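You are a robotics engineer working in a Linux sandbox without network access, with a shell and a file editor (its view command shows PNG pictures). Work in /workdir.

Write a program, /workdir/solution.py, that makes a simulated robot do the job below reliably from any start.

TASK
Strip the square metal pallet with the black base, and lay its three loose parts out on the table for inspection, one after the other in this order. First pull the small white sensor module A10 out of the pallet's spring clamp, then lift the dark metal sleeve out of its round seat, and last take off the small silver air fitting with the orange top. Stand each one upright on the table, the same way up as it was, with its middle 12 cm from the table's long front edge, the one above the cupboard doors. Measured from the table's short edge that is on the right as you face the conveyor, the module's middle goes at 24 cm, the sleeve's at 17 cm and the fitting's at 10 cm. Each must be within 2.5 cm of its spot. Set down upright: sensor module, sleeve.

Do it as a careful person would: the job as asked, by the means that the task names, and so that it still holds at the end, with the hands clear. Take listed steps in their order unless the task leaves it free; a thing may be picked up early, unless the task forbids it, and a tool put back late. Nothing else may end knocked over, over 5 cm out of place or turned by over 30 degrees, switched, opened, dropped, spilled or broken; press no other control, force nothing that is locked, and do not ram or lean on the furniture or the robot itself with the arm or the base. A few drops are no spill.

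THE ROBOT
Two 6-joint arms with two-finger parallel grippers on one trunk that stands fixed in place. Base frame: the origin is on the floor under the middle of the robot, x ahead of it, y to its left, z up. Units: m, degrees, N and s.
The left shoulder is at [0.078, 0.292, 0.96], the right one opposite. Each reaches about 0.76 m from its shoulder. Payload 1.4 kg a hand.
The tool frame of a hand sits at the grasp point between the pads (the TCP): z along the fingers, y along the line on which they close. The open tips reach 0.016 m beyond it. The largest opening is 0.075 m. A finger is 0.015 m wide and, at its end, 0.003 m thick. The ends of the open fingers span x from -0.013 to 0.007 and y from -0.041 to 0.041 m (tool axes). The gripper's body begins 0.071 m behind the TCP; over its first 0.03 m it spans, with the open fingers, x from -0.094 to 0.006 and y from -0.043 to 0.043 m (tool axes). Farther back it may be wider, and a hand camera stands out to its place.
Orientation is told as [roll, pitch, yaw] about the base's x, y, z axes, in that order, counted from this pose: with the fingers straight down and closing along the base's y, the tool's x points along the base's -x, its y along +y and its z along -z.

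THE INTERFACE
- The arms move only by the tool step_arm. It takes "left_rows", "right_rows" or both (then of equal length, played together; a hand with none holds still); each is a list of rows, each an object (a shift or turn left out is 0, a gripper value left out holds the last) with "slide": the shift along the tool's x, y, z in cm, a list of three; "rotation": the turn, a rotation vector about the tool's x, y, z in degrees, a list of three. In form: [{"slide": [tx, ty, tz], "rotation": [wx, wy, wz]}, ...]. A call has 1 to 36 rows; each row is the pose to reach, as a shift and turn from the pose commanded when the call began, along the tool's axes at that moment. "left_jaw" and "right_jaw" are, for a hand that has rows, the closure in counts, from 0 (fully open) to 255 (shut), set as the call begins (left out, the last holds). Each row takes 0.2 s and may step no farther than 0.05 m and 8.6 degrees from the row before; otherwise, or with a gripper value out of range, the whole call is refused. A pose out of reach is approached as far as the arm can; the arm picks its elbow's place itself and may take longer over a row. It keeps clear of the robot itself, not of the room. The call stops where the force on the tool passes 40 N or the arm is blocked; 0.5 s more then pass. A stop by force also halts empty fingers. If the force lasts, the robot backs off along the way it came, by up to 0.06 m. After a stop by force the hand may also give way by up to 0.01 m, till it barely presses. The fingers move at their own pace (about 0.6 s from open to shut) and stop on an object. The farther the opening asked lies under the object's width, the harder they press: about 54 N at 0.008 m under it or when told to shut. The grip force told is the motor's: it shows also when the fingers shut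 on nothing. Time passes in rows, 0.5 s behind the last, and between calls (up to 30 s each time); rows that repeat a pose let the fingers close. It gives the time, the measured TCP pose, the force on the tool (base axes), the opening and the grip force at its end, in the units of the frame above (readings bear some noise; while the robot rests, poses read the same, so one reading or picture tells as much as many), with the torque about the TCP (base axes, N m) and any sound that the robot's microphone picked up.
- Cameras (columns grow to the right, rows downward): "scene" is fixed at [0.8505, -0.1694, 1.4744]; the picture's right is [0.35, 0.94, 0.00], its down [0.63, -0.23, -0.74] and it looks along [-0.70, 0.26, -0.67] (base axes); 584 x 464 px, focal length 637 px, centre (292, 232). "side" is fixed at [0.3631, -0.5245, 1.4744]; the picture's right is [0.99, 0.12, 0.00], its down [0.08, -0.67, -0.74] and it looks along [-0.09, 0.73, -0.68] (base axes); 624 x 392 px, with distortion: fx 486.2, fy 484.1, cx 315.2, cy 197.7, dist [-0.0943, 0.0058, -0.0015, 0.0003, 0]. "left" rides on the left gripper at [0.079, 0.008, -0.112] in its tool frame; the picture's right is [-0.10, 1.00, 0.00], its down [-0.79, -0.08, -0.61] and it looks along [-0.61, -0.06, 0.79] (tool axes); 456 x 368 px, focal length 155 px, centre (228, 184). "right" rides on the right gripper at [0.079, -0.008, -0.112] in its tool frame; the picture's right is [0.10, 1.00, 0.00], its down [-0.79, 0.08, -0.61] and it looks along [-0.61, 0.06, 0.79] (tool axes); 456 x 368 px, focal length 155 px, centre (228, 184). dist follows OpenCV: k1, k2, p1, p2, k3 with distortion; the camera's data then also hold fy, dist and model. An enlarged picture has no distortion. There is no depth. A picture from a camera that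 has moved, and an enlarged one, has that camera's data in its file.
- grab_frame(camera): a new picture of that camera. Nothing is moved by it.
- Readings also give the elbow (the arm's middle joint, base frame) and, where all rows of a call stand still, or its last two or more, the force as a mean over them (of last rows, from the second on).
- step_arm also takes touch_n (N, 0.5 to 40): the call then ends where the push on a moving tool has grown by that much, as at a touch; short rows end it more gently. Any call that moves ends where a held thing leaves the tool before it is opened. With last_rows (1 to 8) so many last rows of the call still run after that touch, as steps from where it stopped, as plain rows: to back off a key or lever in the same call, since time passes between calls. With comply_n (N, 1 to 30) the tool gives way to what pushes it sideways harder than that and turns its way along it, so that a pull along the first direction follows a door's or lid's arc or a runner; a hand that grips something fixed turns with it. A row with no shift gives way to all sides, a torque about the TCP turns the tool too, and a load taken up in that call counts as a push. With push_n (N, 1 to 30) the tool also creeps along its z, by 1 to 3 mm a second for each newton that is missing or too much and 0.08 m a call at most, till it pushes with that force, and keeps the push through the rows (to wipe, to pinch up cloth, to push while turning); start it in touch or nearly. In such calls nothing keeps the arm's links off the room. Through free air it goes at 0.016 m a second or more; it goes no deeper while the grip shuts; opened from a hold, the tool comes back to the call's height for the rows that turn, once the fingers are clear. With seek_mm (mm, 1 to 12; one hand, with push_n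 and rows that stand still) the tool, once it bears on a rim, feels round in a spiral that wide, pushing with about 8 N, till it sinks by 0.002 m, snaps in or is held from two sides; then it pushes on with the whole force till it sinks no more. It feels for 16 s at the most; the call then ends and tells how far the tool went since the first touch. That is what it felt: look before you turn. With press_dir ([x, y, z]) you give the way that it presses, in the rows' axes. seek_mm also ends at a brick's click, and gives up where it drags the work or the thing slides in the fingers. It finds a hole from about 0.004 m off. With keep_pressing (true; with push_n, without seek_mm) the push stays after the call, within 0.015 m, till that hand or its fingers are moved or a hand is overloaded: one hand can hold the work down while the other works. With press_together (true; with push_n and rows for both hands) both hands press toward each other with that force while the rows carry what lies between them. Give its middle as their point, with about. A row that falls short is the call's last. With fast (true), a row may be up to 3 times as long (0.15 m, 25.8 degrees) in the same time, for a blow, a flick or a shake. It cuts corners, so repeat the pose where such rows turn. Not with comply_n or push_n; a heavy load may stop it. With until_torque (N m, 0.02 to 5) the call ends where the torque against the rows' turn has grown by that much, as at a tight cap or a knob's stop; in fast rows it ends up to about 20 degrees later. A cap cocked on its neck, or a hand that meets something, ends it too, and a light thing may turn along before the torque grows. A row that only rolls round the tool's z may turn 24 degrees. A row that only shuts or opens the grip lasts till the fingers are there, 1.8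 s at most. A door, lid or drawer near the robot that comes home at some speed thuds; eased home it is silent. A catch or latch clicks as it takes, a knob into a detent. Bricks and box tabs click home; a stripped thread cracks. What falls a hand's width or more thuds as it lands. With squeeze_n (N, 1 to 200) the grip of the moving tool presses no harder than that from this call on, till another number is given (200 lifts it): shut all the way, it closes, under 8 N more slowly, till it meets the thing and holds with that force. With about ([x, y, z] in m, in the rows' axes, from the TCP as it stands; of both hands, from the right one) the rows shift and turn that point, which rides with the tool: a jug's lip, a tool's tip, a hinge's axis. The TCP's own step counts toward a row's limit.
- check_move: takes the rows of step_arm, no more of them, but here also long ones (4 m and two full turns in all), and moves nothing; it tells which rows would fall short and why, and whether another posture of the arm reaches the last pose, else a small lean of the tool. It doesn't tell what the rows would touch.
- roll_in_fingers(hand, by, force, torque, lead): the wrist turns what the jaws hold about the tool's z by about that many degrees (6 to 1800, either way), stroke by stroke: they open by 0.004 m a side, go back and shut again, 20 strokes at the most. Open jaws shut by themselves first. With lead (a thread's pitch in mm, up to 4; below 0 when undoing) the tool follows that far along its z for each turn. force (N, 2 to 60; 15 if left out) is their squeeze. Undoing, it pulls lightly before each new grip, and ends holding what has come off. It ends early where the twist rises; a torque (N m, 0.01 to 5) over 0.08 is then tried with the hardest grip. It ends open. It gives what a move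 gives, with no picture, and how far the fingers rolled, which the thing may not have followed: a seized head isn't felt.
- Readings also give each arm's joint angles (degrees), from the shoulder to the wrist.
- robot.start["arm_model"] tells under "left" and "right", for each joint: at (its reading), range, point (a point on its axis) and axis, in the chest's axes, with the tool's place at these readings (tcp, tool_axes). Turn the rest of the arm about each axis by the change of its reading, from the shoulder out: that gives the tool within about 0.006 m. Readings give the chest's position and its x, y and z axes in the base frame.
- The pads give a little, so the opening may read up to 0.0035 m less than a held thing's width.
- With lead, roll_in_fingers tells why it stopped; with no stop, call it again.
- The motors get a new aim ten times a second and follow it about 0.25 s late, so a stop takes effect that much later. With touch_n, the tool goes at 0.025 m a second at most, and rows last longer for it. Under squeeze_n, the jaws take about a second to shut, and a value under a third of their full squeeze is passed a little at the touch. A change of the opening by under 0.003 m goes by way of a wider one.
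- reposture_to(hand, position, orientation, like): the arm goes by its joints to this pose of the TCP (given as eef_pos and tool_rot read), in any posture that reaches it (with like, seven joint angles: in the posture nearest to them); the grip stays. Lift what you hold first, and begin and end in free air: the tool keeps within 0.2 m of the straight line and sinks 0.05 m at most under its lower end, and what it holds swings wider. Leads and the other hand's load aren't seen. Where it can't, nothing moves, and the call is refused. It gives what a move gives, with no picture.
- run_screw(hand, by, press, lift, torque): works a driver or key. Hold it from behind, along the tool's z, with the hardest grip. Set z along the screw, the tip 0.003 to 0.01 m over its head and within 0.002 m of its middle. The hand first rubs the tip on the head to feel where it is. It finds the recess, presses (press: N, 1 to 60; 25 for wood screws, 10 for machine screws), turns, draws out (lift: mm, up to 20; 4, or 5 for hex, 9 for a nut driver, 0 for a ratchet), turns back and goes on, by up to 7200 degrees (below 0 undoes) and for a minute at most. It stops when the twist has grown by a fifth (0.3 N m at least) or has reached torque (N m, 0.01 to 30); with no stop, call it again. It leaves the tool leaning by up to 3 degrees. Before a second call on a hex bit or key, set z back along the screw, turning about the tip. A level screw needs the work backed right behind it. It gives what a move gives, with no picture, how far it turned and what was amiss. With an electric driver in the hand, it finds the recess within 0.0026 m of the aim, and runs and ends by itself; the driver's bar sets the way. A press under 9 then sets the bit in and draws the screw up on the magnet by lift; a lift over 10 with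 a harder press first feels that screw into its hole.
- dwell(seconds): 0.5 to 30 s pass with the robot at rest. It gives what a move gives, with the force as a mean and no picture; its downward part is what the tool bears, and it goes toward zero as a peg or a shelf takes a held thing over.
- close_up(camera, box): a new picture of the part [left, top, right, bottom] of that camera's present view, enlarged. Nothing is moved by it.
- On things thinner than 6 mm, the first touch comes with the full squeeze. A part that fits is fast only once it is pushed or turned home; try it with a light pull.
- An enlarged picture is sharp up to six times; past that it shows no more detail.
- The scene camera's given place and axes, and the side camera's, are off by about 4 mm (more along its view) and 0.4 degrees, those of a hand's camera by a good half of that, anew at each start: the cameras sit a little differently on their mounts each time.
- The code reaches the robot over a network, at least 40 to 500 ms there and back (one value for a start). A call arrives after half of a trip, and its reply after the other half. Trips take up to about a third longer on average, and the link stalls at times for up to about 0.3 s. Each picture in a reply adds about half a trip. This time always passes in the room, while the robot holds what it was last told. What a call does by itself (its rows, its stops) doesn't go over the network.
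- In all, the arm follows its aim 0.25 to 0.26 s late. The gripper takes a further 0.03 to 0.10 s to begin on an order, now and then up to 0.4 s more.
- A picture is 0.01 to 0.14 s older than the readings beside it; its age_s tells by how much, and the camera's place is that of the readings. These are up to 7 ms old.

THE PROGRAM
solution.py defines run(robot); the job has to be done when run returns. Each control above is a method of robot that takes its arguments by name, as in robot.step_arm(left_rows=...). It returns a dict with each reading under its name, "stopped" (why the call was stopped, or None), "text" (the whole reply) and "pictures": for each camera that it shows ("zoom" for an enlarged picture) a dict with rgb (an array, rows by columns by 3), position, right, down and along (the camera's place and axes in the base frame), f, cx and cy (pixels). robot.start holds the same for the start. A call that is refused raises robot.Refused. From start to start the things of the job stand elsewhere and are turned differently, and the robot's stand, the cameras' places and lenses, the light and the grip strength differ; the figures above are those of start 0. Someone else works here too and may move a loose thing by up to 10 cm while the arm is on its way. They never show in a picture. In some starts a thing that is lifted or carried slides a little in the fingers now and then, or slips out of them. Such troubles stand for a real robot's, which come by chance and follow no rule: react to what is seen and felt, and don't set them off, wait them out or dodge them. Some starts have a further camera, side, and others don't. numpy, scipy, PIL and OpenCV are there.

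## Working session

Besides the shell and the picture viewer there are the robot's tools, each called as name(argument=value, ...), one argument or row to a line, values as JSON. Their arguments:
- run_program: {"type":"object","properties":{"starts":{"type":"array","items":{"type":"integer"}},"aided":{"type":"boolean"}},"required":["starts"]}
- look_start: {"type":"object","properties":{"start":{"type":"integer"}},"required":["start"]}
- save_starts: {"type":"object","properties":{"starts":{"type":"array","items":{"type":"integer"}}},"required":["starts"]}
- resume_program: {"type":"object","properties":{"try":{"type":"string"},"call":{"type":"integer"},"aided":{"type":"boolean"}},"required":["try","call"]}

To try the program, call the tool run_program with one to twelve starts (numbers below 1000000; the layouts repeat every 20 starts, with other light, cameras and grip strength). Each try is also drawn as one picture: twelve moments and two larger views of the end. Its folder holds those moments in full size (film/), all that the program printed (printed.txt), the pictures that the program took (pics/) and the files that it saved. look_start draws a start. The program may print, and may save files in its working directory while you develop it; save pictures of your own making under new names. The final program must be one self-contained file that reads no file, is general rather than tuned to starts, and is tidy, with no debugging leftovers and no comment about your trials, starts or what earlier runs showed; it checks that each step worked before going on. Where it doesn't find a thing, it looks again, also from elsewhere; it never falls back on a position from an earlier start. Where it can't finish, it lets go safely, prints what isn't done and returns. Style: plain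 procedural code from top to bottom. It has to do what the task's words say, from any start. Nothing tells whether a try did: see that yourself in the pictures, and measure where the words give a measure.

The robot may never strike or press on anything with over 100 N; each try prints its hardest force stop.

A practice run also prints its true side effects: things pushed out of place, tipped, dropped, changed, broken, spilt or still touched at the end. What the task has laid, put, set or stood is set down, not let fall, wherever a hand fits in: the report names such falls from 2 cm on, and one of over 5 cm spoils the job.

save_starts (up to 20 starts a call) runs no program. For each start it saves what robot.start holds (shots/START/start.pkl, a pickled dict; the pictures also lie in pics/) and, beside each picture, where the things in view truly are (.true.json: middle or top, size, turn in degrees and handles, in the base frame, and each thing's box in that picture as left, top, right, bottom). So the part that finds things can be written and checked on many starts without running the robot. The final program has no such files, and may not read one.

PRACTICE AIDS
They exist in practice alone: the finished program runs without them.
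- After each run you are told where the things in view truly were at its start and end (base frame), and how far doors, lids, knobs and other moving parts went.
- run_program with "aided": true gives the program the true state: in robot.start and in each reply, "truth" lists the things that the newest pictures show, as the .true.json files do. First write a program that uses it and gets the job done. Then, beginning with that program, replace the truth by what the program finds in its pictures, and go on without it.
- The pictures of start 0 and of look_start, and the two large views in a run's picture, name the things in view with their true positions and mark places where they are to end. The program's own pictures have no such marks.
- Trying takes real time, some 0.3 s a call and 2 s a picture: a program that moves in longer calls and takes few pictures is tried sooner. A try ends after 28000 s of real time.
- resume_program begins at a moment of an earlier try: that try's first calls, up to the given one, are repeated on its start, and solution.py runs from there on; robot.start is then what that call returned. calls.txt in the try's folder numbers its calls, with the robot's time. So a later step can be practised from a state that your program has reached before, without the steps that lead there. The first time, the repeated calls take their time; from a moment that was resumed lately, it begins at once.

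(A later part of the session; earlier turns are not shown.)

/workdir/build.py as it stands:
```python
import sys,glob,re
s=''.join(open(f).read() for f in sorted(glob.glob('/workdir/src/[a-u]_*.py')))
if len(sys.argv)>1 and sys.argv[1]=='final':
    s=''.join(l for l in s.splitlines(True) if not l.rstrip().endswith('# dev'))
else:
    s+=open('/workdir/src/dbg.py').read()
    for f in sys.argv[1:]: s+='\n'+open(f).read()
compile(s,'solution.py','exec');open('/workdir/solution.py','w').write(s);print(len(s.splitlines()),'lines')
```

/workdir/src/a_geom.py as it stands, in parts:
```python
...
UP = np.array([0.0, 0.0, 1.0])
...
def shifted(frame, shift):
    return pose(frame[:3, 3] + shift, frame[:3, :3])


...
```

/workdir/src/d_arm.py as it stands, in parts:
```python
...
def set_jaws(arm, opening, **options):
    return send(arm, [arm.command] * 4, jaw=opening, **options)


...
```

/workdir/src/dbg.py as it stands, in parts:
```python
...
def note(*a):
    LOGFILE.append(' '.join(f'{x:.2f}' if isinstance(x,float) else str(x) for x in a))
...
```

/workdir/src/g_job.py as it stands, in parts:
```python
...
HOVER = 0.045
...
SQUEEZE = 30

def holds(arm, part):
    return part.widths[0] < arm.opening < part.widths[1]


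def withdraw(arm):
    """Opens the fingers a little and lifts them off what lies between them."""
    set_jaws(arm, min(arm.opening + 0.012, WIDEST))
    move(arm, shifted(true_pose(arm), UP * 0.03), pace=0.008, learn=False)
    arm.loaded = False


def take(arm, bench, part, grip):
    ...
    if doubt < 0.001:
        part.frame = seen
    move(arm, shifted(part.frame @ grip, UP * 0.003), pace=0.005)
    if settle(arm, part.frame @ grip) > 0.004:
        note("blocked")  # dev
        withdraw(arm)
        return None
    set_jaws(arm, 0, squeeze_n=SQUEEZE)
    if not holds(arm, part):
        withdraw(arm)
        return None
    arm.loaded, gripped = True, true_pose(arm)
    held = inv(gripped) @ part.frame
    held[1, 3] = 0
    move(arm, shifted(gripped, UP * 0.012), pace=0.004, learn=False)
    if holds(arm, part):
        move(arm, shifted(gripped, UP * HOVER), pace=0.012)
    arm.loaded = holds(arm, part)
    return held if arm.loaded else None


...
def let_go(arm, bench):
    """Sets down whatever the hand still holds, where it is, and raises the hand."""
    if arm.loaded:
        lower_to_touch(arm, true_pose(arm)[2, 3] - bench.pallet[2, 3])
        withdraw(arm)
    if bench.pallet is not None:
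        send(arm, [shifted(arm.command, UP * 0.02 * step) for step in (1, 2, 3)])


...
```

run_program(
  starts=[49,50,51,52,53,54,55,56,57,58,59,60],
)

```text
start 49: the program ran to its end; ended at 195 s after 129 calls; force stops 0; side effects: none; picture: runs/015_start49/film.png
truly, at the start (base frame, m): sensor module middle [0.43, 0.146, 0.872], turned -90.0 degrees; worn lens sleeve middle [0.481, 0.162, 0.858], turned -90.0 degrees; air fitting middle [0.51, 0.2, 0.857], turned -90.0 degrees; nest jaw middle [0.44, 0.115, 0.852], slid to 0.0004 (shut 0.0, open 0.006); workpiece pallet middle [0.46, 0.15, 0.835], turned -90.0 degrees; emergency stop button middle [0.61, 0.328, 0.881], slid to 0.0 (shut 0.0, open 0.007); green pass box middle [0.63, 0.225, 0.817], turned -88.0 degrees; start button middle [0.592, -0.075, 0.853], slid to -0.0 (shut 0.0, open 0.003); timer dial middle [0.594, 0.02, 0.859], turned to -60.0 degrees (shut -60.0, open 60.0); red reject box middle [0.634, 0.125, 0.817], turned -93.0 degrees; main switch middle [0.7, 0.328, 0.862], turned to 90.0 degrees (shut 0.0, open 90.0); nest switch middle [0.645, 0.45, 0.861], turned to 0.0 degrees (shut 0.0, open 90.0)
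truly, at the end (base frame, m): sensor module middle [0.414, 0.017, 0.814], turned -130.0 degrees; worn lens sleeve middle [0.417, -0.053, 0.811], turned -118.0 degrees; air fitting middle [0.417, -0.124, 0.81], turned -109.0 degrees; nest jaw middle [0.44, 0.115, 0.852], slid to -0.0 (shut 0.0, open 0.006); workpiece pallet middle [0.46, 0.15, 0.835], turned -90.0 degrees; timer dial middle [0.594, 0.02, 0.859], turned to -60.0 degrees (shut -60.0, open 60.0); start button middle [0.592, -0.075, 0.853], slid to -0.0 (shut 0.0, open 0.003); curing box middle [0.665, -0.025, 0.828], turned -90.0 degrees; red reject box middle [0.634, 0.125, 0.817], turned -93.0 degrees; curing box lid middle [0.699, -0.025, 0.884], turned to -0.0 degrees (shut 0.0, open 105.0); green pass box middle [0.63, 0.225, 0.817], turned -88.0 degrees; curing box cord middle [0.721, -0.152, 0.823]
truly, parts that move: nest jaw slides from 0 (shut) to 6 (open) mm: 0.4 at the start, -0 to 0.6 on the way, -0 at the end; emergency stop button slides from 0 (shut) to 7 (open) mm: 0 at the start, 0 to 0 on the way, 0 at the end; start button slides from 0 (shut) to 3 (open) mm: -0 at the start, -0 to -0 on the way, -0 at the end; timer dial turns from -60 (shut) to 60 (open) degrees: -60 at the start, -60 to -60 on the way, -60 at the end; main switch turns from 0 (shut) to 90 (open) degrees: 90 at the start, 90 to 90 on the way, 90 at the end; nest switch turns from 0 (shut) to 90 (open) degrees: 0 at the start, 0 to 0 on the way, 0 at the end; curing box lid turns from 0 (shut) to 105 (open) degrees: -0 at the start, -0 to -0 on the way, -0 at the end; feed button slides from 0 (shut) to 3 (open) mm: -0 at the start, -0 to -0 on the way, -0 at the end
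All three parts stand on their spots.

start 50: the program ran to its end; ended at 174 s after 125 calls; force stops 0; side effects: none; picture: runs/015_start50/film.png
truly, at the start (base frame, m): sensor module middle [0.43, 0.096, 0.872], turned -90.0 degrees; worn lens sleeve middle [0.481, 0.112, 0.858], turned -90.0 degrees; air fitting middle [0.51, 0.15, 0.857], turned -90.0 degrees; nest jaw middle [0.44, 0.065, 0.852], slid to 0.0004 (shut 0.0, open 0.006); workpiece pallet middle [0.46, 0.1, 0.835], turned -90.0 degrees; timer dial middle [0.594, -0.03, 0.859], turned to -60.0 degrees (shut -60.0, open 60.0); start button middle [0.592, -0.125, 0.853], slid to -0.0 (shut 0.0, open 0.003); emergency stop button middle [0.61, 0.278, 0.881], slid to 0.0 (shut 0.0, open 0.007); feed button middle [0.594, 0.345, 0.855], slid to -0.0 (shut 0.0, open 0.003); green pass box middle [0.63, 0.175, 0.817], turned -88.0 degrees; red reject box middle [0.634, 0.075, 0.817], turned -93.0 degrees; return button middle [0.594, 0.398, 0.855], slid to -0.0 (shut 0.0, open 0.003); curing box middle [0.665, -0.075, 0.828], turned -90.0 degrees; curing box lid middle [0.699, -0.075, 0.884], turned to -0.0 degrees (shut 0.0, open 105.0)
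truly, at the end (base frame, m): sensor module middle [0.412, -0.027, 0.814], turned -130.0 degrees; worn lens sleeve middle [0.412, -0.097, 0.811], turned -113.0 degrees; air fitting middle [0.415, -0.169, 0.81], turned -110.0 degrees; nest jaw middle [0.44, 0.065, 0.852], slid to -0.0 (shut 0.0, open 0.006); workpiece pallet middle [0.46, 0.1, 0.835], turned -90.0 degrees; timer dial middle [0.594, -0.03, 0.859], turned to -60.0 degrees (shut -60.0, open 60.0); start button middle [0.592, -0.125, 0.853], slid to -0.0 (shut 0.0, open 0.003); curing box middle [0.665, -0.075, 0.828], turned -90.0 degrees; red reject box middle [0.634, 0.075, 0.817], turned -93.0 degrees; curing box lid middle [0.699, -0.075, 0.884], turned to -0.0 degrees (shut 0.0, open 105.0); green pass box middle [0.63, 0.175, 0.817], turned -88.0 degrees; curing box cord middle [0.721, -0.202, 0.823]; emergency stop button middle [0.61, 0.278, 0.881], slid to 0.0 (shut 0.0, open 0.007)
truly, parts that move: nest jaw slides from 0 (shut) to 6 (open) mm: 0.4 at the start, -0 to 0.6 on the way, -0 at the end; timer dial turns from -60 (shut) to 60 (open) degrees: -60 at the start, -60 to -60 on the way, -60 at the end; start button slides from 0 (shut) to 3 (open) mm: -0 at the start, -0 to -0 on the way, -0 at the end; emergency stop button slides from 0 (shut) to 7 (open) mm: 0 at the start, 0 to 0 on the way, 0 at the end; feed button slides from 0 (shut) to 3 (open) mm: -0 at the start, -0 to -0 on the way, -0 at the end; return button slides from 0 (shut) to 3 (open) mm: -0 at the start, -0 to -0 on the way, -0 at the end; curing box lid turns from 0 (shut) to 105 (open) degrees: -0 at the start, -0 to -0 on the way, -0 at the end; test button slides from 0 (shut) to 3 (open) mm: -0 at the start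, -0 to -0 on the way, -0 at the end
All three parts stand on their spots.

start 51: the program ran to its end; ended at 201 s after 122 calls; force stops 0; side effects: none; picture: runs/015_start51/film.png
truly, at the start (base frame, m): sensor module middle [0.38, 0.096, 0.872], turned -90.0 degrees; machine table front strip top [0.368, 0.85, 0.8], turned -90.0 degrees; worn lens sleeve middle [0.431, 0.112, 0.858], turned -90.0 degrees; air fitting middle [0.46, 0.15, 0.857], turned -90.0 degrees; nest jaw middle [0.39, 0.065, 0.852], slid to 0.0004 (shut 0.0, open 0.006); start button middle [0.542, -0.125, 0.853], slid to -0.0 (shut 0.0, open 0.003); timer dial middle [0.544, -0.03, 0.859], turned to -60.0 degrees (shut -60.0, open 60.0); workpiece pallet middle [0.41, 0.1, 0.835], turned -90.0 degrees; return button middle [0.544, 0.398, 0.855], slid to -0.0 (shut 0.0, open 0.003); feed button middle [0.544, 0.345, 0.855], slid to -0.0 (shut 0.0, open 0.003); trim dial middle [0.55, 0.582, 0.849], turned to 0.0 degrees (shut -90.0, open 90.0); curing box middle [0.615, -0.075, 0.828], turned -90.0 degrees; curing box lid middle [0.649, -0.075, 0.884], turned to -0.0 degrees (shut 0.0, open 105.0); nest switch middle [0.595, 0.4, 0.861], turned to 0.0 degrees (shut 0.0, open 90.0); emergency stop button middle [0.56, 0.278, 0.881], slid to 0.0 (shut 0.0, open 0.007); red reject box middle [0.584, 0.075, 0.817], turned -93.0 degrees
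truly, at the end (base frame, m): sensor module middle [0.362, -0.03, 0.814], turned -140.0 degrees; machine table front strip top [0.368, 0.85, 0.8], turned -90.0 degrees; worn lens sleeve middle [0.36, -0.099, 0.811], turned -120.0 degrees; air fitting middle [0.36, -0.171, 0.81], turned -120.0 degrees; nest jaw middle [0.39, 0.065, 0.852], slid to -0.0 (shut 0.0, open 0.006); workpiece pallet middle [0.41, 0.1, 0.835], turned -90.0 degrees; timer dial middle [0.544, -0.03, 0.859], turned to -60.0 degrees (shut -60.0, open 60.0); start button middle [0.542, -0.125, 0.853], slid to -0.0 (shut 0.0, open 0.003); curing box middle [0.615, -0.075, 0.828], turned -90.0 degrees; red reject box middle [0.584, 0.075, 0.817], turned -93.0 degrees; curing box lid middle [0.649, -0.075, 0.884], turned to -0.0 degrees (shut 0.0, open 105.0); green pass box middle [0.58, 0.175, 0.817], turned -88.0 degrees; curing box cord middle [0.671, -0.202, 0.823]
truly, parts that move: nest jaw slides from 0 (shut) to 6 (open) mm: 0.4 at the start, -0 to 0.6 on the way, -0 at the end; start button slides from 0 (shut) to 3 (open) mm: -0 at the start, -0 to -0 on the way, -0 at the end; timer dial turns from -60 (shut) to 60 (open) degrees: -60 at the start, -60 to -60 on the way, -60 at the end; return button slides from 0 (shut) to 3 (open) mm: -0 at the start, -0 to -0 on the way, -0 at the end; feed button slides from 0 (shut) to 3 (open) mm: -0 at the start, -0 to -0 on the way, -0 at the end; trim dial turns from -90 (shut) to 90 (open) degrees: 0 at the start, 0 to 0 on the way, 0 at the end; curing box lid turns from 0 (shut) to 105 (open) degrees: -0 at the start, -0 to -0 on the way, -0 at the end; nest switch turns from 0 (shut) to 90 (open) degrees: 0 at the start, 0 to 0 on the way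, 0 at the end
All three parts stand on their spots.

start 52: the program ran to its end; ended at 201 s after 121 calls; force stops 0; side effects: none; picture: runs/015_start52/film.png
truly, at the start (base frame, m): sensor module middle [0.43, 0.096, 0.872], turned -90.0 degrees; machine table front strip top [0.418, 0.85, 0.8], turned -90.0 degrees; worn lens sleeve middle [0.481, 0.112, 0.858], turned -90.0 degrees; air fitting middle [0.51, 0.15, 0.857], turned -90.0 degrees; nest jaw middle [0.44, 0.065, 0.852], slid to 0.0004 (shut 0.0, open 0.006); workpiece pallet middle [0.46, 0.1, 0.835], turned -90.0 degrees; start button middle [0.592, -0.125, 0.853], slid to -0.0 (shut 0.0, open 0.003); timer dial middle [0.594, -0.03, 0.859], turned to -60.0 degrees (shut -60.0, open 60.0); emergency stop button middle [0.61, 0.278, 0.881], slid to 0.0 (shut 0.0, open 0.007); feed button middle [0.594, 0.345, 0.855], slid to -0.0 (shut 0.0, open 0.003); green pass box middle [0.63, 0.175, 0.817], turned -88.0 degrees; red reject box middle [0.634, 0.075, 0.817], turned -93.0 degrees; return button middle [0.594, 0.398, 0.855], slid to -0.0 (shut 0.0, open 0.003); curing box middle [0.665, -0.075, 0.828], turned -90.0 degrees; curing box lid middle [0.699, -0.075, 0.884], turned to -0.0 degrees (shut 0.0, open 105.0); main switch middle [0.7, 0.278, 0.862], turned to 90.0 degrees (shut 0.0, open 90.0)
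truly, at the end (base frame, m): sensor module middle [0.412, -0.027, 0.814], turned -130.0 degrees; machine table front strip top [0.418, 0.85, 0.8], turned -90.0 degrees; worn lens sleeve middle [0.411, -0.095, 0.811], turned -106.0 degrees; air fitting middle [0.41, -0.168, 0.81], turned -110.0 degrees; nest jaw middle [0.44, 0.065, 0.852], slid to -0.0 (shut 0.0, open 0.006); workpiece pallet middle [0.46, 0.1, 0.835], turned -90.0 degrees; timer dial middle [0.594, -0.03, 0.859], turned to -60.0 degrees (shut -60.0, open 60.0); start button middle [0.592, -0.125, 0.853], slid to -0.0 (shut 0.0, open 0.003); curing box middle [0.665, -0.075, 0.828], turned -90.0 degrees; red reject box middle [0.634, 0.075, 0.817], turned -93.0 degrees; curing box lid middle [0.699, -0.075, 0.884], turned to -0.0 degrees (shut 0.0, open 105.0); green pass box middle [0.63, 0.175, 0.817], turned -88.0 degrees; curing box cord middle [0.721, -0.202, 0.823]; emergency stop button middle [0.61, 0.278, 0.881], slid to 0.0 (shut 0.0, open 0.007)
truly, parts that move: nest jaw slides from 0 (shut) to 6 (open) mm: 0.4 at the start, -0 to 0.6 on the way, -0 at the end; start button slides from 0 (shut) to 3 (open) mm: -0 at the start, -0 to -0 on the way, -0 at the end; timer dial turns from -60 (shut) to 60 (open) degrees: -60 at the start, -60 to -60 on the way, -60 at the end; emergency stop button slides from 0 (shut) to 7 (open) mm: 0 at the start, 0 to 0 on the way, 0 at the end; feed button slides from 0 (shut) to 3 (open) mm: -0 at the start, -0 to -0 on the way, -0 at the end; return button slides from 0 (shut) to 3 (open) mm: -0 at the start, -0 to -0 on the way, -0 at the end; curing box lid turns from 0 (shut) to 105 (open) degrees: -0 at the start, -0 to -0 on the way, -0 at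 the end; main switch turns from 0 (shut) to 90 (open) degrees: 90 at the start, 90 to 90 on the way, 90 at the end
All three parts stand on their spots.

start 53: the program ran to its end; ended at 187 s after 121 calls; force stops 0; side effects: none; picture: runs/015_start53/film.png
truly, at the start (base frame, m): sensor module middle [0.38, 0.096, 0.872], turned -90.0 degrees; machine table front strip top [0.368, 0.85, 0.8], turned -90.0 degrees; worn lens sleeve middle [0.431, 0.112, 0.858], turned -90.0 degrees; air fitting middle [0.46, 0.15, 0.857], turned -90.0 degrees; nest jaw middle [0.39, 0.065, 0.852], slid to 0.0004 (shut 0.0, open 0.006); workpiece pallet middle [0.41, 0.1, 0.835], turned -90.0 degrees; emergency stop button middle [0.56, 0.278, 0.881], slid to 0.0 (shut 0.0, open 0.007); start button middle [0.542, -0.125, 0.853], slid to -0.0 (shut 0.0, open 0.003); timer dial middle [0.544, -0.03, 0.859], turned to -60.0 degrees (shut -60.0, open 60.0); green pass box middle [0.58, 0.175, 0.817], turned -88.0 degrees; red reject box middle [0.584, 0.075, 0.817], turned -93.0 degrees; return button middle [0.544, 0.398, 0.855], slid to -0.0 (shut 0.0, open 0.003); curing box middle [0.615, -0.075, 0.828], turned -90.0 degrees; main switch middle [0.65, 0.278, 0.862], turned to 90.0 degrees (shut 0.0, open 90.0); curing box lid middle [0.649, -0.075, 0.884], turned to -0.0 degrees (shut 0.0, open 105.0); nest switch middle [0.595, 0.4, 0.861], turned to 0.0 degrees (shut 0.0, open 90.0)
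truly, at the end (base frame, m): sensor module middle [0.364, -0.03, 0.814], turned -139.0 degrees; machine table front strip top [0.368, 0.85, 0.8], turned -90.0 degrees; worn lens sleeve middle [0.365, -0.101, 0.811], turned -114.0 degrees; air fitting middle [0.363, -0.173, 0.81], turned -120.0 degrees; nest jaw middle [0.39, 0.065, 0.852], slid to -0.0 (shut 0.0, open 0.006); workpiece pallet middle [0.41, 0.1, 0.835], turned -90.0 degrees; timer dial middle [0.544, -0.03, 0.859], turned to -60.0 degrees (shut -60.0, open 60.0); start button middle [0.542, -0.125, 0.853], slid to -0.0 (shut 0.0, open 0.003); curing box middle [0.615, -0.075, 0.828], turned -90.0 degrees; red reject box middle [0.584, 0.075, 0.817], turned -93.0 degrees; curing box lid middle [0.649, -0.075, 0.884], turned to -0.0 degrees (shut 0.0, open 105.0); green pass box middle [0.58, 0.175, 0.817], turned -88.0 degrees; curing box cord middle [0.671, -0.202, 0.823]
truly, parts that move: nest jaw slides from 0 (shut) to 6 (open) mm: 0.4 at the start, -0 to 0.6 on the way, -0 at the end; emergency stop button slides from 0 (shut) to 7 (open) mm: 0 at the start, 0 to 0 on the way, 0 at the end; start button slides from 0 (shut) to 3 (open) mm: -0 at the start, -0 to -0 on the way, -0 at the end; timer dial turns from -60 (shut) to 60 (open) degrees: -60 at the start, -60 to -60 on the way, -60 at the end; return button slides from 0 (shut) to 3 (open) mm: -0 at the start, -0 to -0 on the way, -0 at the end; main switch turns from 0 (shut) to 90 (open) degrees: 90 at the start, 90 to 90 on the way, 90 at the end; curing box lid turns from 0 (shut) to 105 (open) degrees: -0 at the start, -0 to -0 on the way, -0 at the end; nest switch turns from 0 (shut) to 90 (open) degrees: 0 at the start, 0 to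 0 on the way, 0 at the end
All three parts stand on their spots.

start 54: the program ran to its end; ended at 180 s after 123 calls; force stops 0; side effects: none; picture: runs/015_start54/film.png
truly, at the start (base frame, m): sensor module middle [0.43, 0.096, 0.872], turned -90.0 degrees; machine table front strip top [0.418, 0.85, 0.8], turned -90.0 degrees; worn lens sleeve middle [0.481, 0.112, 0.858], turned -90.0 degrees; air fitting middle [0.51, 0.15, 0.857], turned -90.0 degrees; nest jaw middle [0.44, 0.065, 0.852], slid to 0.0004 (shut 0.0, open 0.006); start button middle [0.592, -0.125, 0.853], slid to -0.0 (shut 0.0, open 0.003); workpiece pallet middle [0.46, 0.1, 0.835], turned -90.0 degrees; timer dial middle [0.594, -0.03, 0.859], turned to -60.0 degrees (shut -60.0, open 60.0); test button middle [0.592, 0.495, 0.843], slid to -0.0 (shut 0.0, open 0.003); return button middle [0.594, 0.398, 0.855], slid to -0.0 (shut 0.0, open 0.003); feed button middle [0.594, 0.345, 0.855], slid to -0.0 (shut 0.0, open 0.003); trim dial middle [0.6, 0.582, 0.849], turned to 0.0 degrees (shut -90.0, open 90.0); curing box middle [0.665, -0.075, 0.828], turned -90.0 degrees; curing box lid middle [0.699, -0.075, 0.884], turned to -0.0 degrees (shut 0.0, open 105.0); emergency stop button middle [0.61, 0.278, 0.881], slid to 0.0 (shut 0.0, open 0.007); nest switch middle [0.645, 0.4, 0.861], turned to 0.0 degrees (shut 0.0, open 90.0)
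truly, at the end (base frame, m): sensor module middle [0.412, -0.029, 0.814], turned -130.0 degrees; machine table front strip top [0.418, 0.85, 0.8], turned -90.0 degrees; worn lens sleeve middle [0.412, -0.099, 0.811], turned -117.0 degrees; air fitting middle [0.412, -0.17, 0.81], turned -110.0 degrees; nest jaw middle [0.44, 0.065, 0.852], slid to -0.0 (shut 0.0, open 0.006); workpiece pallet middle [0.46, 0.1, 0.835], turned -90.0 degrees; timer dial middle [0.594, -0.03, 0.859], turned to -60.0 degrees (shut -60.0, open 60.0); start button middle [0.592, -0.125, 0.853], slid to -0.0 (shut 0.0, open 0.003); curing box middle [0.665, -0.075, 0.828], turned -90.0 degrees; red reject box middle [0.634, 0.075, 0.817], turned -93.0 degrees; curing box lid middle [0.699, -0.075, 0.884], turned to -0.0 degrees (shut 0.0, open 105.0); green pass box middle [0.63, 0.175, 0.817], turned -88.0 degrees; curing box cord middle [0.721, -0.202, 0.823]; emergency stop button middle [0.61, 0.278, 0.881], slid to 0.0 (shut 0.0, open 0.007)
truly, parts that move: nest jaw slides from 0 (shut) to 6 (open) mm: 0.4 at the start, -0 to 0.6 on the way, -0 at the end; start button slides from 0 (shut) to 3 (open) mm: -0 at the start, -0 to -0 on the way, -0 at the end; timer dial turns from -60 (shut) to 60 (open) degrees: -60 at the start, -60 to -60 on the way, -60 at the end; test button slides from 0 (shut) to 3 (open) mm: -0 at the start, -0 to -0 on the way, -0 at the end; return button slides from 0 (shut) to 3 (open) mm: -0 at the start, -0 to -0 on the way, -0 at the end; feed button slides from 0 (shut) to 3 (open) mm: -0 at the start, -0 to -0 on the way, -0 at the end; trim dial turns from -90 (shut) to 90 (open) degrees: 0 at the start, 0 to 0 on the way, 0 at the end; curing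 box lid turns from 0 (shut) to 105 (open) degrees: -0 at the start, -0 to -0 on the way, -0 at the end
All three parts stand on their spots.

start 55: the program ran to its end; ended at 178 s after 117 calls; force stops 0; side effects: none; picture: runs/015_start55/film.png
truly, at the start (base frame, m): sensor module middle [0.38, 0.096, 0.872], turned -90.0 degrees; machine table front strip top [0.368, 0.85, 0.8], turned -90.0 degrees; worn lens sleeve middle [0.431, 0.112, 0.858], turned -90.0 degrees; air fitting middle [0.46, 0.15, 0.857], turned -90.0 degrees; nest jaw middle [0.39, 0.065, 0.852], slid to 0.0004 (shut 0.0, open 0.006); start button middle [0.542, -0.125, 0.853], slid to -0.0 (shut 0.0, open 0.003); timer dial middle [0.544, -0.03, 0.859], turned to -60.0 degrees (shut -60.0, open 60.0); workpiece pallet middle [0.41, 0.1, 0.835], turned -90.0 degrees; return button middle [0.544, 0.398, 0.855], slid to -0.0 (shut 0.0, open 0.003); feed button middle [0.544, 0.345, 0.855], slid to -0.0 (shut 0.0, open 0.003); trim dial middle [0.55, 0.582, 0.849], turned to 0.0 degrees (shut -90.0, open 90.0); curing box middle [0.615, -0.075, 0.828], turned -90.0 degrees; curing box lid middle [0.649, -0.075, 0.884], turned to -0.0 degrees (shut 0.0, open 105.0); nest switch middle [0.595, 0.4, 0.861], turned to 0.0 degrees (shut 0.0, open 90.0); emergency stop button middle [0.56, 0.278, 0.881], slid to 0.0 (shut 0.0, open 0.007); red reject box middle [0.584, 0.075, 0.817], turned -93.0 degrees
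truly, at the end (base frame, m): sensor module middle [0.361, -0.031, 0.814], turned -140.0 degrees; machine table front strip top [0.368, 0.85, 0.8], turned -90.0 degrees; worn lens sleeve middle [0.359, -0.101, 0.811], turned -119.0 degrees; air fitting middle [0.362, -0.174, 0.81], turned -120.0 degrees; nest jaw middle [0.39, 0.065, 0.852], slid to -0.0 (shut 0.0, open 0.006); workpiece pallet middle [0.41, 0.1, 0.835], turned -90.0 degrees; timer dial middle [0.544, -0.03, 0.859], turned to -60.0 degrees (shut -60.0, open 60.0); start button middle [0.542, -0.125, 0.853], slid to -0.0 (shut 0.0, open 0.003); curing box middle [0.615, -0.075, 0.828], turned -90.0 degrees; red reject box middle [0.584, 0.075, 0.817], turned -93.0 degrees; curing box lid middle [0.649, -0.075, 0.884], turned to -0.0 degrees (shut 0.0, open 105.0); green pass box middle [0.58, 0.175, 0.817], turned -88.0 degrees; curing box cord middle [0.671, -0.202, 0.823]; emergency stop button middle [0.56, 0.278, 0.881], slid to 0.0 (shut 0.0, open 0.007)
truly, parts that move: nest jaw slides from 0 (shut) to 6 (open) mm: 0.4 at the start, -0 to 0.6 on the way, -0 at the end; start button slides from 0 (shut) to 3 (open) mm: -0 at the start, -0 to -0 on the way, -0 at the end; timer dial turns from -60 (shut) to 60 (open) degrees: -60 at the start, -60 to -60 on the way, -60 at the end; return button slides from 0 (shut) to 3 (open) mm: -0 at the start, -0 to -0 on the way, -0 at the end; feed button slides from 0 (shut) to 3 (open) mm: -0 at the start, -0 to -0 on the way, -0 at the end; trim dial turns from -90 (shut) to 90 (open) degrees: 0 at the start, 0 to 0 on the way, 0 at the end; curing box lid turns from 0 (shut) to 105 (open) degrees: -0 at the start, -0 to -0 on the way, -0 at the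 end; nest switch turns from 0 (shut) to 90 (open) degrees: 0 at the start, 0 to 0 on the way, 0 at the end
All three parts stand on their spots.

start 56: the program ran to its end; ended at 167 s after 115 calls; force stops 0; side effects: none; picture: runs/015_start56/film.png
truly, at the start (base frame, m): sensor module middle [0.43, 0.096, 0.872], turned -90.0 degrees; machine table front strip top [0.418, 0.85, 0.8], turned -90.0 degrees; worn lens sleeve middle [0.481, 0.112, 0.858], turned -90.0 degrees; air fitting middle [0.51, 0.15, 0.857], turned -90.0 degrees; nest jaw middle [0.44, 0.065, 0.852], slid to 0.0004 (shut 0.0, open 0.006); workpiece pallet middle [0.46, 0.1, 0.835], turned -90.0 degrees; start button middle [0.592, -0.125, 0.853], slid to -0.0 (shut 0.0, open 0.003); timer dial middle [0.594, -0.03, 0.859], turned to -60.0 degrees (shut -60.0, open 60.0); trim dial middle [0.6, 0.582, 0.849], turned to 0.0 degrees (shut -90.0, open 90.0); nest switch middle [0.645, 0.4, 0.861], turned to 0.0 degrees (shut 0.0, open 90.0); emergency stop button middle [0.61, 0.278, 0.881], slid to 0.0 (shut 0.0, open 0.007); sensor module middle [0.62, 0.673, 0.819], turned -89.0 degrees
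truly, at the end (base frame, m): sensor module middle [0.41, -0.032, 0.814], turned -130.0 degrees; machine table front strip top [0.418, 0.85, 0.8], turned -90.0 degrees; worn lens sleeve middle [0.414, -0.099, 0.811], turned -112.0 degrees; air fitting middle [0.414, -0.171, 0.81], turned -110.0 degrees; nest jaw middle [0.44, 0.065, 0.852], slid to -0.0 (shut 0.0, open 0.006); workpiece pallet middle [0.46, 0.1, 0.835], turned -90.0 degrees; timer dial middle [0.594, -0.03, 0.859], turned to -60.0 degrees (shut -60.0, open 60.0); start button middle [0.592, -0.125, 0.853], slid to -0.0 (shut 0.0, open 0.003); curing box middle [0.665, -0.075, 0.828], turned -90.0 degrees; red reject box middle [0.634, 0.075, 0.817], turned -93.0 degrees; curing box lid middle [0.699, -0.075, 0.884], turned to -0.0 degrees (shut 0.0, open 105.0); green pass box middle [0.63, 0.175, 0.817], turned -88.0 degrees; curing box cord middle [0.721, -0.202, 0.823]
truly, parts that move: nest jaw slides from 0 (shut) to 6 (open) mm: 0.4 at the start, -0 to 0.6 on the way, -0 at the end; start button slides from 0 (shut) to 3 (open) mm: -0 at the start, -0 to -0 on the way, -0 at the end; timer dial turns from -60 (shut) to 60 (open) degrees: -60 at the start, -60 to -60 on the way, -60 at the end; trim dial turns from -90 (shut) to 90 (open) degrees: 0 at the start, 0 to 0 on the way, 0 at the end; nest switch turns from 0 (shut) to 90 (open) degrees: 0 at the start, 0 to 0 on the way, 0 at the end; emergency stop button slides from 0 (shut) to 7 (open) mm: 0 at the start, 0 to 0 on the way, 0 at the end; test button slides from 0 (shut) to 3 (open) mm: -0 at the start, -0 to -0 on the way, -0 at the end; store button slides from 0 (shut) to 3 (open) mm: -0 at the start, -0 to -0 on the way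, -0 at the end
All three parts stand on their spots.

start 57: the program ran to its end; ended at 196 s after 112 calls; force stops 0; side effects: none; picture: runs/015_start57/film.png
truly, at the start (base frame, m): sensor module middle [0.38, 0.096, 0.872], turned -90.0 degrees; worn lens sleeve middle [0.431, 0.112, 0.858], turned -90.0 degrees; air fitting middle [0.46, 0.15, 0.857], turned -90.0 degrees; nest jaw middle [0.39, 0.065, 0.852], slid to 0.0004 (shut 0.0, open 0.006); workpiece pallet middle [0.41, 0.1, 0.835], turned -90.0 degrees; start button middle [0.542, -0.125, 0.853], slid to -0.0 (shut 0.0, open 0.003); timer dial middle [0.544, -0.03, 0.859], turned to -60.0 degrees (shut -60.0, open 60.0); emergency stop button middle [0.56, 0.278, 0.881], slid to 0.0 (shut 0.0, open 0.007); curing box middle [0.615, -0.075, 0.828], turned -90.0 degrees; feed button middle [0.544, 0.345, 0.855], slid to -0.0 (shut 0.0, open 0.003); green pass box middle [0.58, 0.175, 0.817], turned -88.0 degrees; curing box lid middle [0.649, -0.075, 0.884], turned to -0.0 degrees (shut 0.0, open 105.0); red reject box middle [0.584, 0.075, 0.817], turned -93.0 degrees; return button middle [0.544, 0.398, 0.855], slid to -0.0 (shut 0.0, open 0.003); curing box cord middle [0.671, -0.202, 0.823]; main switch middle [0.65, 0.278, 0.862], turned to 90.0 degrees (shut 0.0, open 90.0)
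truly, at the end (base frame, m): sensor module middle [0.36, -0.036, 0.814], turned -140.0 degrees; worn lens sleeve middle [0.365, -0.101, 0.811], turned -109.0 degrees; air fitting middle [0.364, -0.174, 0.81], turned -121.0 degrees; nest jaw middle [0.39, 0.065, 0.852], slid to -0.0 (shut 0.0, open 0.006); workpiece pallet middle [0.41, 0.1, 0.835], turned -90.0 degrees; timer dial middle [0.544, -0.03, 0.859], turned to -60.0 degrees (shut -60.0, open 60.0); start button middle [0.542, -0.125, 0.853], slid to -0.0 (shut 0.0, open 0.003); curing box middle [0.615, -0.075, 0.828], turned -90.0 degrees; red reject box middle [0.584, 0.075, 0.817], turned -93.0 degrees; curing box lid middle [0.649, -0.075, 0.884], turned to -0.0 degrees (shut 0.0, open 105.0); green pass box middle [0.58, 0.175, 0.817], turned -88.0 degrees; curing box cord middle [0.671, -0.202, 0.823]
truly, parts that move: nest jaw slides from 0 (shut) to 6 (open) mm: 0.4 at the start, -0 to 0.6 on the way, -0 at the end; start button slides from 0 (shut) to 3 (open) mm: -0 at the start, -0 to -0 on the way, -0 at the end; timer dial turns from -60 (shut) to 60 (open) degrees: -60 at the start, -60 to -60 on the way, -60 at the end; emergency stop button slides from 0 (shut) to 7 (open) mm: 0 at the start, 0 to 0 on the way, 0 at the end; feed button slides from 0 (shut) to 3 (open) mm: -0 at the start, -0 to -0 on the way, -0 at the end; curing box lid turns from 0 (shut) to 105 (open) degrees: -0 at the start, -0 to -0 on the way, -0 at the end; return button slides from 0 (shut) to 3 (open) mm: -0 at the start, -0 to -0 on the way, -0 at the end; main switch turns from 0 (shut) to 90 (open) degrees: 90 at the start, 90 to 90 on the way, 90 at the end
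All three parts stand on their spots.

start 58: the program ran to its end; ended at 170 s after 116 calls; force stops 0; side effects: none; picture: runs/015_start58/film.png
truly, at the start (base frame, m): sensor module middle [0.43, 0.096, 0.872], turned -90.0 degrees; machine table front strip top [0.418, 0.85, 0.8], turned -90.0 degrees; worn lens sleeve middle [0.481, 0.112, 0.858], turned -90.0 degrees; air fitting middle [0.51, 0.15, 0.857], turned -90.0 degrees; nest jaw middle [0.44, 0.065, 0.852], slid to 0.0004 (shut 0.0, open 0.006); start button middle [0.592, -0.125, 0.853], slid to -0.0 (shut 0.0, open 0.003); workpiece pallet middle [0.46, 0.1, 0.835], turned -90.0 degrees; timer dial middle [0.594, -0.03, 0.859], turned to -60.0 degrees (shut -60.0, open 60.0); test button middle [0.592, 0.495, 0.843], slid to -0.0 (shut 0.0, open 0.003); store button middle [0.592, 0.528, 0.843], slid to -0.0 (shut 0.0, open 0.003); return button middle [0.594, 0.398, 0.855], slid to -0.0 (shut 0.0, open 0.003); feed button middle [0.594, 0.345, 0.855], slid to -0.0 (shut 0.0, open 0.003); trim dial middle [0.6, 0.582, 0.849], turned to 0.0 degrees (shut -90.0, open 90.0); curing box middle [0.665, -0.075, 0.828], turned -90.0 degrees; nest switch middle [0.645, 0.4, 0.861], turned to 0.0 degrees (shut 0.0, open 90.0); curing box lid middle [0.699, -0.075, 0.884], turned to -0.0 degrees (shut 0.0, open 105.0)
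truly, at the end (base frame, m): sensor module middle [0.415, -0.032, 0.814], turned -130.0 degrees; machine table front strip top [0.418, 0.85, 0.8], turned -90.0 degrees; worn lens sleeve middle [0.414, -0.101, 0.811], turned -117.0 degrees; air fitting middle [0.415, -0.171, 0.81], turned -110.0 degrees; nest jaw middle [0.44, 0.065, 0.852], slid to -0.0 (shut 0.0, open 0.006); workpiece pallet middle [0.46, 0.1, 0.835], turned -90.0 degrees; timer dial middle [0.594, -0.03, 0.859], turned to -60.0 degrees (shut -60.0, open 60.0); start button middle [0.592, -0.125, 0.853], slid to -0.0 (shut 0.0, open 0.003); curing box middle [0.665, -0.075, 0.828], turned -90.0 degrees; red reject box middle [0.634, 0.075, 0.817], turned -93.0 degrees; curing box lid middle [0.699, -0.075, 0.884], turned to -0.0 degrees (shut 0.0, open 105.0); green pass box middle [0.63, 0.175, 0.817], turned -88.0 degrees; curing box cord middle [0.721, -0.202, 0.823]
truly, parts that move: nest jaw slides from 0 (shut) to 6 (open) mm: 0.4 at the start, -0 to 0.6 on the way, -0 at the end; start button slides from 0 (shut) to 3 (open) mm: -0 at the start, -0 to -0 on the way, -0 at the end; timer dial turns from -60 (shut) to 60 (open) degrees: -60 at the start, -60 to -60 on the way, -60 at the end; test button slides from 0 (shut) to 3 (open) mm: -0 at the start, -0 to -0 on the way, -0 at the end; store button slides from 0 (shut) to 3 (open) mm: -0 at the start, -0 to -0 on the way, -0 at the end; return button slides from 0 (shut) to 3 (open) mm: -0 at the start, -0 to -0 on the way, -0 at the end; feed button slides from 0 (shut) to 3 (open) mm: -0 at the start, -0 to -0 on the way, -0 at the end; trim dial turns from -90 (shut) to 90 (open) degrees: 0 at the start, 0 to 0 on the way, 0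 at the end
All three parts stand on their spots.

start 59: the program ran to its end; ended at 207 s after 117 calls; force stops 0; side effects: none; picture: runs/015_start59/film.png
truly, at the start (base frame, m): sensor module middle [0.38, 0.096, 0.872], turned -90.0 degrees; machine table front strip top [0.368, 0.85, 0.8], turned -90.0 degrees; worn lens sleeve middle [0.431, 0.112, 0.858], turned -90.0 degrees; air fitting middle [0.46, 0.15, 0.857], turned -90.0 degrees; nest jaw middle [0.39, 0.065, 0.852], slid to 0.0004 (shut 0.0, open 0.006); start button middle [0.542, -0.125, 0.853], slid to -0.0 (shut 0.0, open 0.003); timer dial middle [0.544, -0.03, 0.859], turned to -60.0 degrees (shut -60.0, open 60.0); workpiece pallet middle [0.41, 0.1, 0.835], turned -90.0 degrees; test button middle [0.542, 0.495, 0.843], slid to -0.0 (shut 0.0, open 0.003); return button middle [0.544, 0.398, 0.855], slid to -0.0 (shut 0.0, open 0.003); feed button middle [0.544, 0.345, 0.855], slid to -0.0 (shut 0.0, open 0.003); curing box middle [0.615, -0.075, 0.828], turned -90.0 degrees; curing box lid middle [0.649, -0.075, 0.884], turned to -0.0 degrees (shut 0.0, open 105.0); nest switch middle [0.595, 0.4, 0.861], turned to 0.0 degrees (shut 0.0, open 90.0); emergency stop button middle [0.56, 0.278, 0.881], slid to 0.0 (shut 0.0, open 0.007); red reject box middle [0.584, 0.075, 0.817], turned -93.0 degrees
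truly, at the end (base frame, m): sensor module middle [0.359, -0.027, 0.814], turned -140.0 degrees; machine table front strip top [0.368, 0.85, 0.8], turned -90.0 degrees; worn lens sleeve middle [0.359, -0.096, 0.811], turned -118.0 degrees; air fitting middle [0.357, -0.166, 0.81], turned -120.0 degrees; nest jaw middle [0.39, 0.065, 0.852], slid to -0.0 (shut 0.0, open 0.006); workpiece pallet middle [0.41, 0.1, 0.835], turned -90.0 degrees; timer dial middle [0.544, -0.03, 0.859], turned to -60.0 degrees (shut -60.0, open 60.0); start button middle [0.542, -0.125, 0.853], slid to -0.0 (shut 0.0, open 0.003); curing box middle [0.615, -0.075, 0.828], turned -90.0 degrees; red reject box middle [0.584, 0.075, 0.817], turned -93.0 degrees; curing box lid middle [0.649, -0.075, 0.884], turned to -0.0 degrees (shut 0.0, open 105.0); green pass box middle [0.58, 0.175, 0.817], turned -88.0 degrees; curing box cord middle [0.671, -0.202, 0.823]
truly, parts that move: nest jaw slides from 0 (shut) to 6 (open) mm: 0.4 at the start, -0 to 0.6 on the way, -0 at the end; start button slides from 0 (shut) to 3 (open) mm: -0 at the start, -0 to -0 on the way, -0 at the end; timer dial turns from -60 (shut) to 60 (open) degrees: -60 at the start, -60 to -60 on the way, -60 at the end; test button slides from 0 (shut) to 3 (open) mm: -0 at the start, -0 to -0 on the way, -0 at the end; return button slides from 0 (shut) to 3 (open) mm: -0 at the start, -0 to -0 on the way, -0 at the end; feed button slides from 0 (shut) to 3 (open) mm: -0 at the start, -0 to -0 on the way, -0 at the end; curing box lid turns from 0 (shut) to 105 (open) degrees: -0 at the start, -0 to -0 on the way, -0 at the end; nest switch turns from 0 (shut) to 90 (open) degrees: 0 at the start, 0 to 0 on the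 way, 0 at the end
All three parts stand on their spots.

start 60: the program ran to its end; ended at 196 s after 137 calls; force stops 0; side effects: none; picture: runs/015_start60/film.png
truly, at the start (base frame, m): sensor module middle [0.43, 0.146, 0.872], turned -90.0 degrees; worn lens sleeve middle [0.481, 0.162, 0.858], turned -90.0 degrees; air fitting middle [0.51, 0.2, 0.857], turned -90.0 degrees; nest jaw middle [0.44, 0.115, 0.852], slid to 0.0004 (shut 0.0, open 0.006); workpiece pallet middle [0.46, 0.15, 0.835], turned -90.0 degrees; start button middle [0.592, -0.075, 0.853], slid to -0.0 (shut 0.0, open 0.003); emergency stop button middle [0.61, 0.328, 0.881], slid to 0.0 (shut 0.0, open 0.007); timer dial middle [0.594, 0.02, 0.859], turned to -60.0 degrees (shut -60.0, open 60.0); feed button middle [0.594, 0.395, 0.855], slid to -0.0 (shut 0.0, open 0.003); green pass box middle [0.63, 0.225, 0.817], turned -88.0 degrees; red reject box middle [0.634, 0.125, 0.817], turned -93.0 degrees; return button middle [0.594, 0.448, 0.855], slid to -0.0 (shut 0.0, open 0.003); curing box middle [0.665, -0.025, 0.828], turned -90.0 degrees; curing box lid middle [0.699, -0.025, 0.884], turned to -0.0 degrees (shut 0.0, open 105.0); main switch middle [0.7, 0.328, 0.862], turned to 90.0 degrees (shut 0.0, open 90.0); nest switch middle [0.645, 0.45, 0.861], turned to 0.0 degrees (shut 0.0, open 90.0)
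truly, at the end (base frame, m): sensor module middle [0.409, 0.021, 0.814], turned -130.0 degrees; worn lens sleeve middle [0.41, -0.047, 0.811], turned -133.0 degrees; air fitting middle [0.41, -0.117, 0.81], turned -170.0 degrees; nest jaw middle [0.44, 0.115, 0.852], slid to -0.0 (shut 0.0, open 0.006); workpiece pallet middle [0.46, 0.15, 0.835], turned -90.0 degrees; timer dial middle [0.594, 0.02, 0.859], turned to -60.0 degrees (shut -60.0, open 60.0); start button middle [0.592, -0.075, 0.853], slid to -0.0 (shut 0.0, open 0.003); curing box middle [0.665, -0.025, 0.828], turned -90.0 degrees; red reject box middle [0.634, 0.125, 0.817], turned -93.0 degrees; curing box lid middle [0.699, -0.025, 0.884], turned to -0.0 degrees (shut 0.0, open 105.0); green pass box middle [0.63, 0.225, 0.817], turned -88.0 degrees; curing box cord middle [0.721, -0.152, 0.823]; emergency stop button middle [0.61, 0.328, 0.881], slid to 0.0 (shut 0.0, open 0.007)
truly, parts that move: nest jaw slides from 0 (shut) to 6 (open) mm: 0.4 at the start, -0 to 0.6 on the way, -0 at the end; start button slides from 0 (shut) to 3 (open) mm: -0 at the start, -0 to -0 on the way, -0 at the end; emergency stop button slides from 0 (shut) to 7 (open) mm: 0 at the start, 0 to 0 on the way, 0 at the end; timer dial turns from -60 (shut) to 60 (open) degrees: -60 at the start, -60 to -60 on the way, -60 at the end; feed button slides from 0 (shut) to 3 (open) mm: -0 at the start, -0 to -0 on the way, -0 at the end; return button slides from 0 (shut) to 3 (open) mm: -0 at the start, -0 to -0 on the way, -0 at the end; curing box lid turns from 0 (shut) to 105 (open) degrees: -0 at the start, -0 to -0 on the way, -0 at the end; main switch turns from 0 (shut) to 90 (open) degrees: 90 at the start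, 90 to 90 on the way, 90 at the end
All three parts stand on their spots.
```

```bash
cd /workdir; python summ.py 015; grep -v '^  ' runs/015_start60/log.txt | cut -c1-150
```

```text
49 n 8  sight 0.54 see 0.37 [0.09] held 0.36:1mm/2d 0.52:2mm/1d 0.46:2mm/0d touch [3.8, 4.0, 4.5] All three parts stand on their spots.
50 n 8  sight 0.5 see 0.32 [0.09] held 0.37:1mm/0d 0.55:1mm/3d 0.43:2mm/0d touch [1.3, 2.3, 3.5] All three parts stand on their spots.
51 n 8  sight 0.48 see 0.28 [0.08, 0.05] held 0.33:2mm/1d 0.51:2mm/6d 0.42:1mm/0d touch [2.8, 6.8, 4.5] All three parts stand on their spots.
52 n 8  sight 0.47 see 0.3 [0.08] held 0.34:2mm/1d 0.51:2mm/2d 0.39:4mm/0d touch [-3.0, -2.1, -0.5] All three parts stand on their spots.
53 n 8  sight 0.51 see 0.34 [0.09] held 0.35:1mm/0d 0.50:1mm/2d 0.42:1mm/0d touch [1.1, 1.9, 2.6] All three parts stand on their spots.
54 n 8  sight 0.53 see 0.37 [0.09] held 0.38:1mm/1d 0.54:1mm/0d 0.45:3mm/0d touch [0.1, 1.4, 2.9] All three parts stand on their spots.
55 n 8  sight 0.51 see 0.32 [0.09] held 0.36:1mm/2d 0.51:1mm/1d 0.43:3mm/0d touch [2.9, 3.6, 4.7] All three parts stand on their spots.
56 n 8  sight 0.47 see 0.32 [0.09] held 0.33:1mm/1d 0.53:0mm/2d 0.39:3mm/0d touch [1.5, 2.0, 4.0] All three parts stand on their spots.
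57 n 8  sight 0.5 see 0.34 [0.08] held 0.35:2mm/2d 0.50:1mm/2d 0.42:1mm/0d touch [3.8, 4.8, 6.7] All three parts stand on their spots.
58 n 8  sight 0.49 see 0.31 [0.09] held 0.33:1mm/1d 0.52:1mm/2d 0.42:1mm/0d touch [3.4, 3.3, 4.3] All three parts stand on their spots.
59 n 8  sight 0.53 see 0.35 [0.09] held 0.37:1mm/1d 0.53:2mm/0d 0.44:2mm/0d touch [0.9, 1.5, 2.7] All three parts stand on their spots.
60 n 9  sight 0.49 see 0.33 [0.08, 0.05, 0.06] held 0.36:1mm/1d 0.49:2mm/1d 0.40:2mm/1d touch [-0.0, 1.6, 1.5] All three parts stand on their spots.
scene search 0.57
scene 0.62 [461.6 147.  798.2  -0.2  -0.4   0.2]
side search 0.58
side 0.69 [458.7 152.2 797.1  -0.2  -0.5   0.1]
mount 0.74 [-0.2  0.3  3.7  0.1 -0.1 -0.1]
sight 0.56 [-1.1  6.4 -6.2 -0.5  5.1  3.3]
sight 0.49 [-0.3 13.3 -5.8  0.6  1.  -0.2]
corner 0.72 [-171.  -372.7]
== sensor module 0
sight 0.56 [-1.8 -0.8 -1.6  0.2 -0.  -0.2]
see sensor module 0.38 
see sleeve 0.47 
see air fitting 0.08 
see air fitting 0.45 
sight 0.53 [-2.2 -0.3 -3.5 -0.1 -0.4  0.1]
see sensor module 0.43 
see sensor module 0.42 
held sensor module 0.36 change [-0.6  0.1  0.8 -0.6  0.2  0.4] 
touch [ 0.2 -0.  -0.  -0.1 -0.2  0. ]
sight 0.50 [ 0.6 -0.4 -1.7  0.1 -0.2  0.3]
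corner 0.73 [-169.1 -371.1]
== sensor module 1
sight 0.50 [-0.7 -0.6 -0.5  0.1 -0.3 -0. ]
see sensor module 0.33 
== sleeve 0
sight 0.58 [ 0.1  0.5  0.1 -0.2 -0.  -0. ]
see sleeve 0.44 
see air fitting 0.47 
sight 0.56 [-0.1 -2.  -0.6 -0.4  0.1 -0. ]
see sleeve 0.40 
see sleeve 0.39 
held sleeve 0.49 change [ 1.3 -0.   1.5 -0.   0.9  0. ] 
touch [ 0.7 -2.3  1.6 -0.2 -0.3  0.1]
sight 0.52 [ 0.1  0.  -0.6  0.  -0.2  0.1]
corner 0.73 [-169.  -370.3]
== sleeve 1
sight 0.53 [ 0.4  0.5  0.3  0.1 -0.2  0.1]
see sleeve 0.45 
== air fitting 0
sight 0.59 [ 0.1 -0.2  0.2  0.2  0.  -0. ]
see air fitting 0.46 
sight 0.57 [-0.7 -6.1  0.7 -0.2  0.4 -0.2]
see air fitting 0.05 
== air fitting 1
sight 0.59 [ 0.3  1.5 -0.1 -0.1  0.1  0.2]
see air fitting 0.06 
see air fitting 0.42 
sight 0.60 [ 0.5  0.3  0.9 -0.3  0.2 -0.3]
see air fitting 0.51 
see air fitting 0.42 
held air fitting 0.40 change [-0.3  0.   2.   0.3  0.8 -0.1] 
touch [ 0.  -1.6  1.5 -0.1 -0.1  0.1]
sight 0.54 [-2.1 -2.1 -0.8 -0.   0.1 -0.3]
corner 0.73 [-168.7 -369.8]
== air fitting 2
sight 0.55 [-0.2 -0.5 -0.2  0.  -0.3  0. ]
see air fitting 0.44 
== sensor module 0
sight 0.55 [ 1.4  0.9  0.   0.1 -0.1  0.2]
see sensor module 0.33 
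== sleeve 0
sight 0.55 [-0.2  0.3 -0.7  0.  -0.1  0. ]
see sleeve 0.47 
```

```bash
cd /workdir; python - <<'E'
p='src/g_job.py';s=open(p).read()
s=s.replace('''def holds(arm, part):
    return part.widths[0] < arm.opening < part.widths[1]
''','''def holds(arm):
    """Whether the fingers, shut on a part, still have it between them."""
    arm.loaded = arm.loaded and arm.opening > 0.004
    return arm.loaded
''')
s=s.replace('''    if not holds(arm, part):
        withdraw(arm)
        return None
    arm.loaded, gripped''','''    if not part.widths[0] < arm.opening < part.widths[1]:
        withdraw(arm)
        return None
    arm.loaded, gripped''')
s=s.replace('''    if holds(arm, part):
        move(arm, shifted(gripped, UP * HOVER), pace=0.012)
    arm.loaded = holds(arm, part)
    return held if arm.loaded else None
''','''    if holds(arm):
        move(arm, shifted(gripped, UP * HOVER), pace=0.012)
    return held if holds(arm) else None
''')
s=s.replace('''    if not holds(arm, part):
        arm.loaded = False
        return False
''','''    if not holds(arm):
        return False
''')
s=s.replace('holds(arm, part)','holds(arm)')
s=s.replace('''    if arm.loaded:
        lower_to_touch''','''    if holds(arm):
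        lower_to_touch''')
open(p,'w').write(s)
E
grep -n 'holds\|loaded' src/*.py
cat > x_slip.py <<'E'
_move=move
SL={'n':0,'done':set()}
def move(arm,*path,**o):
    stop=_move(arm,*path,**o)
    k=int(abs(arm.robot.start['left_wrist_force'][0])*10+abs(arm.robot.start['right_wrist_force'][1])*10)%3
    if arm.loaded and o.get('pace')==(0.004,0.012,0.004)[k]:
        name=next(p.name for p in DEV['bench'].parts if not p.placed)
        if name not in SL['done'] and (k!=2 or name!='sensor module'):
            SL['done'].add(name);note('SLIP',k,name)
            set_jaws(arm,arm.opening+0.008);set_jaws(arm,0,squeeze_n=SQUEEZE)
    return stop
E
python build.py x_slip.py
```

```text
src/d_arm.py:18:    arm = SimpleNamespace(robot=robot, side=side, loaded=False, sightings=[], lag=[-PLAY, PLAY.copy()],
src/g_job.py:226:def holds(arm):
src/g_job.py:228:    arm.loaded = arm.loaded and arm.opening > 0.004
src/g_job.py:229:    return arm.loaded
src/g_job.py:236:    arm.loaded = False
src/g_job.py:262:    arm.loaded, gripped = True, true_pose(arm)
src/g_job.py:266:    if holds(arm):
src/g_job.py:268:    return held if holds(arm) else None
src/g_job.py:290:    """Lowers the hand in short steps, by depth at most, until what it holds stands on something."""
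src/g_job.py:303:    if holds(arm):
src/g_job.py:308:    touched = holds(arm) and lower_to_touch(arm, 0.045)
src/g_job.py:311:    if not holds(arm):
src/g_job.py:320:    """Sets down whatever the hand still holds, where it is, and raises the hand."""
src/g_job.py:321:    if holds(arm):
1127 lines
```

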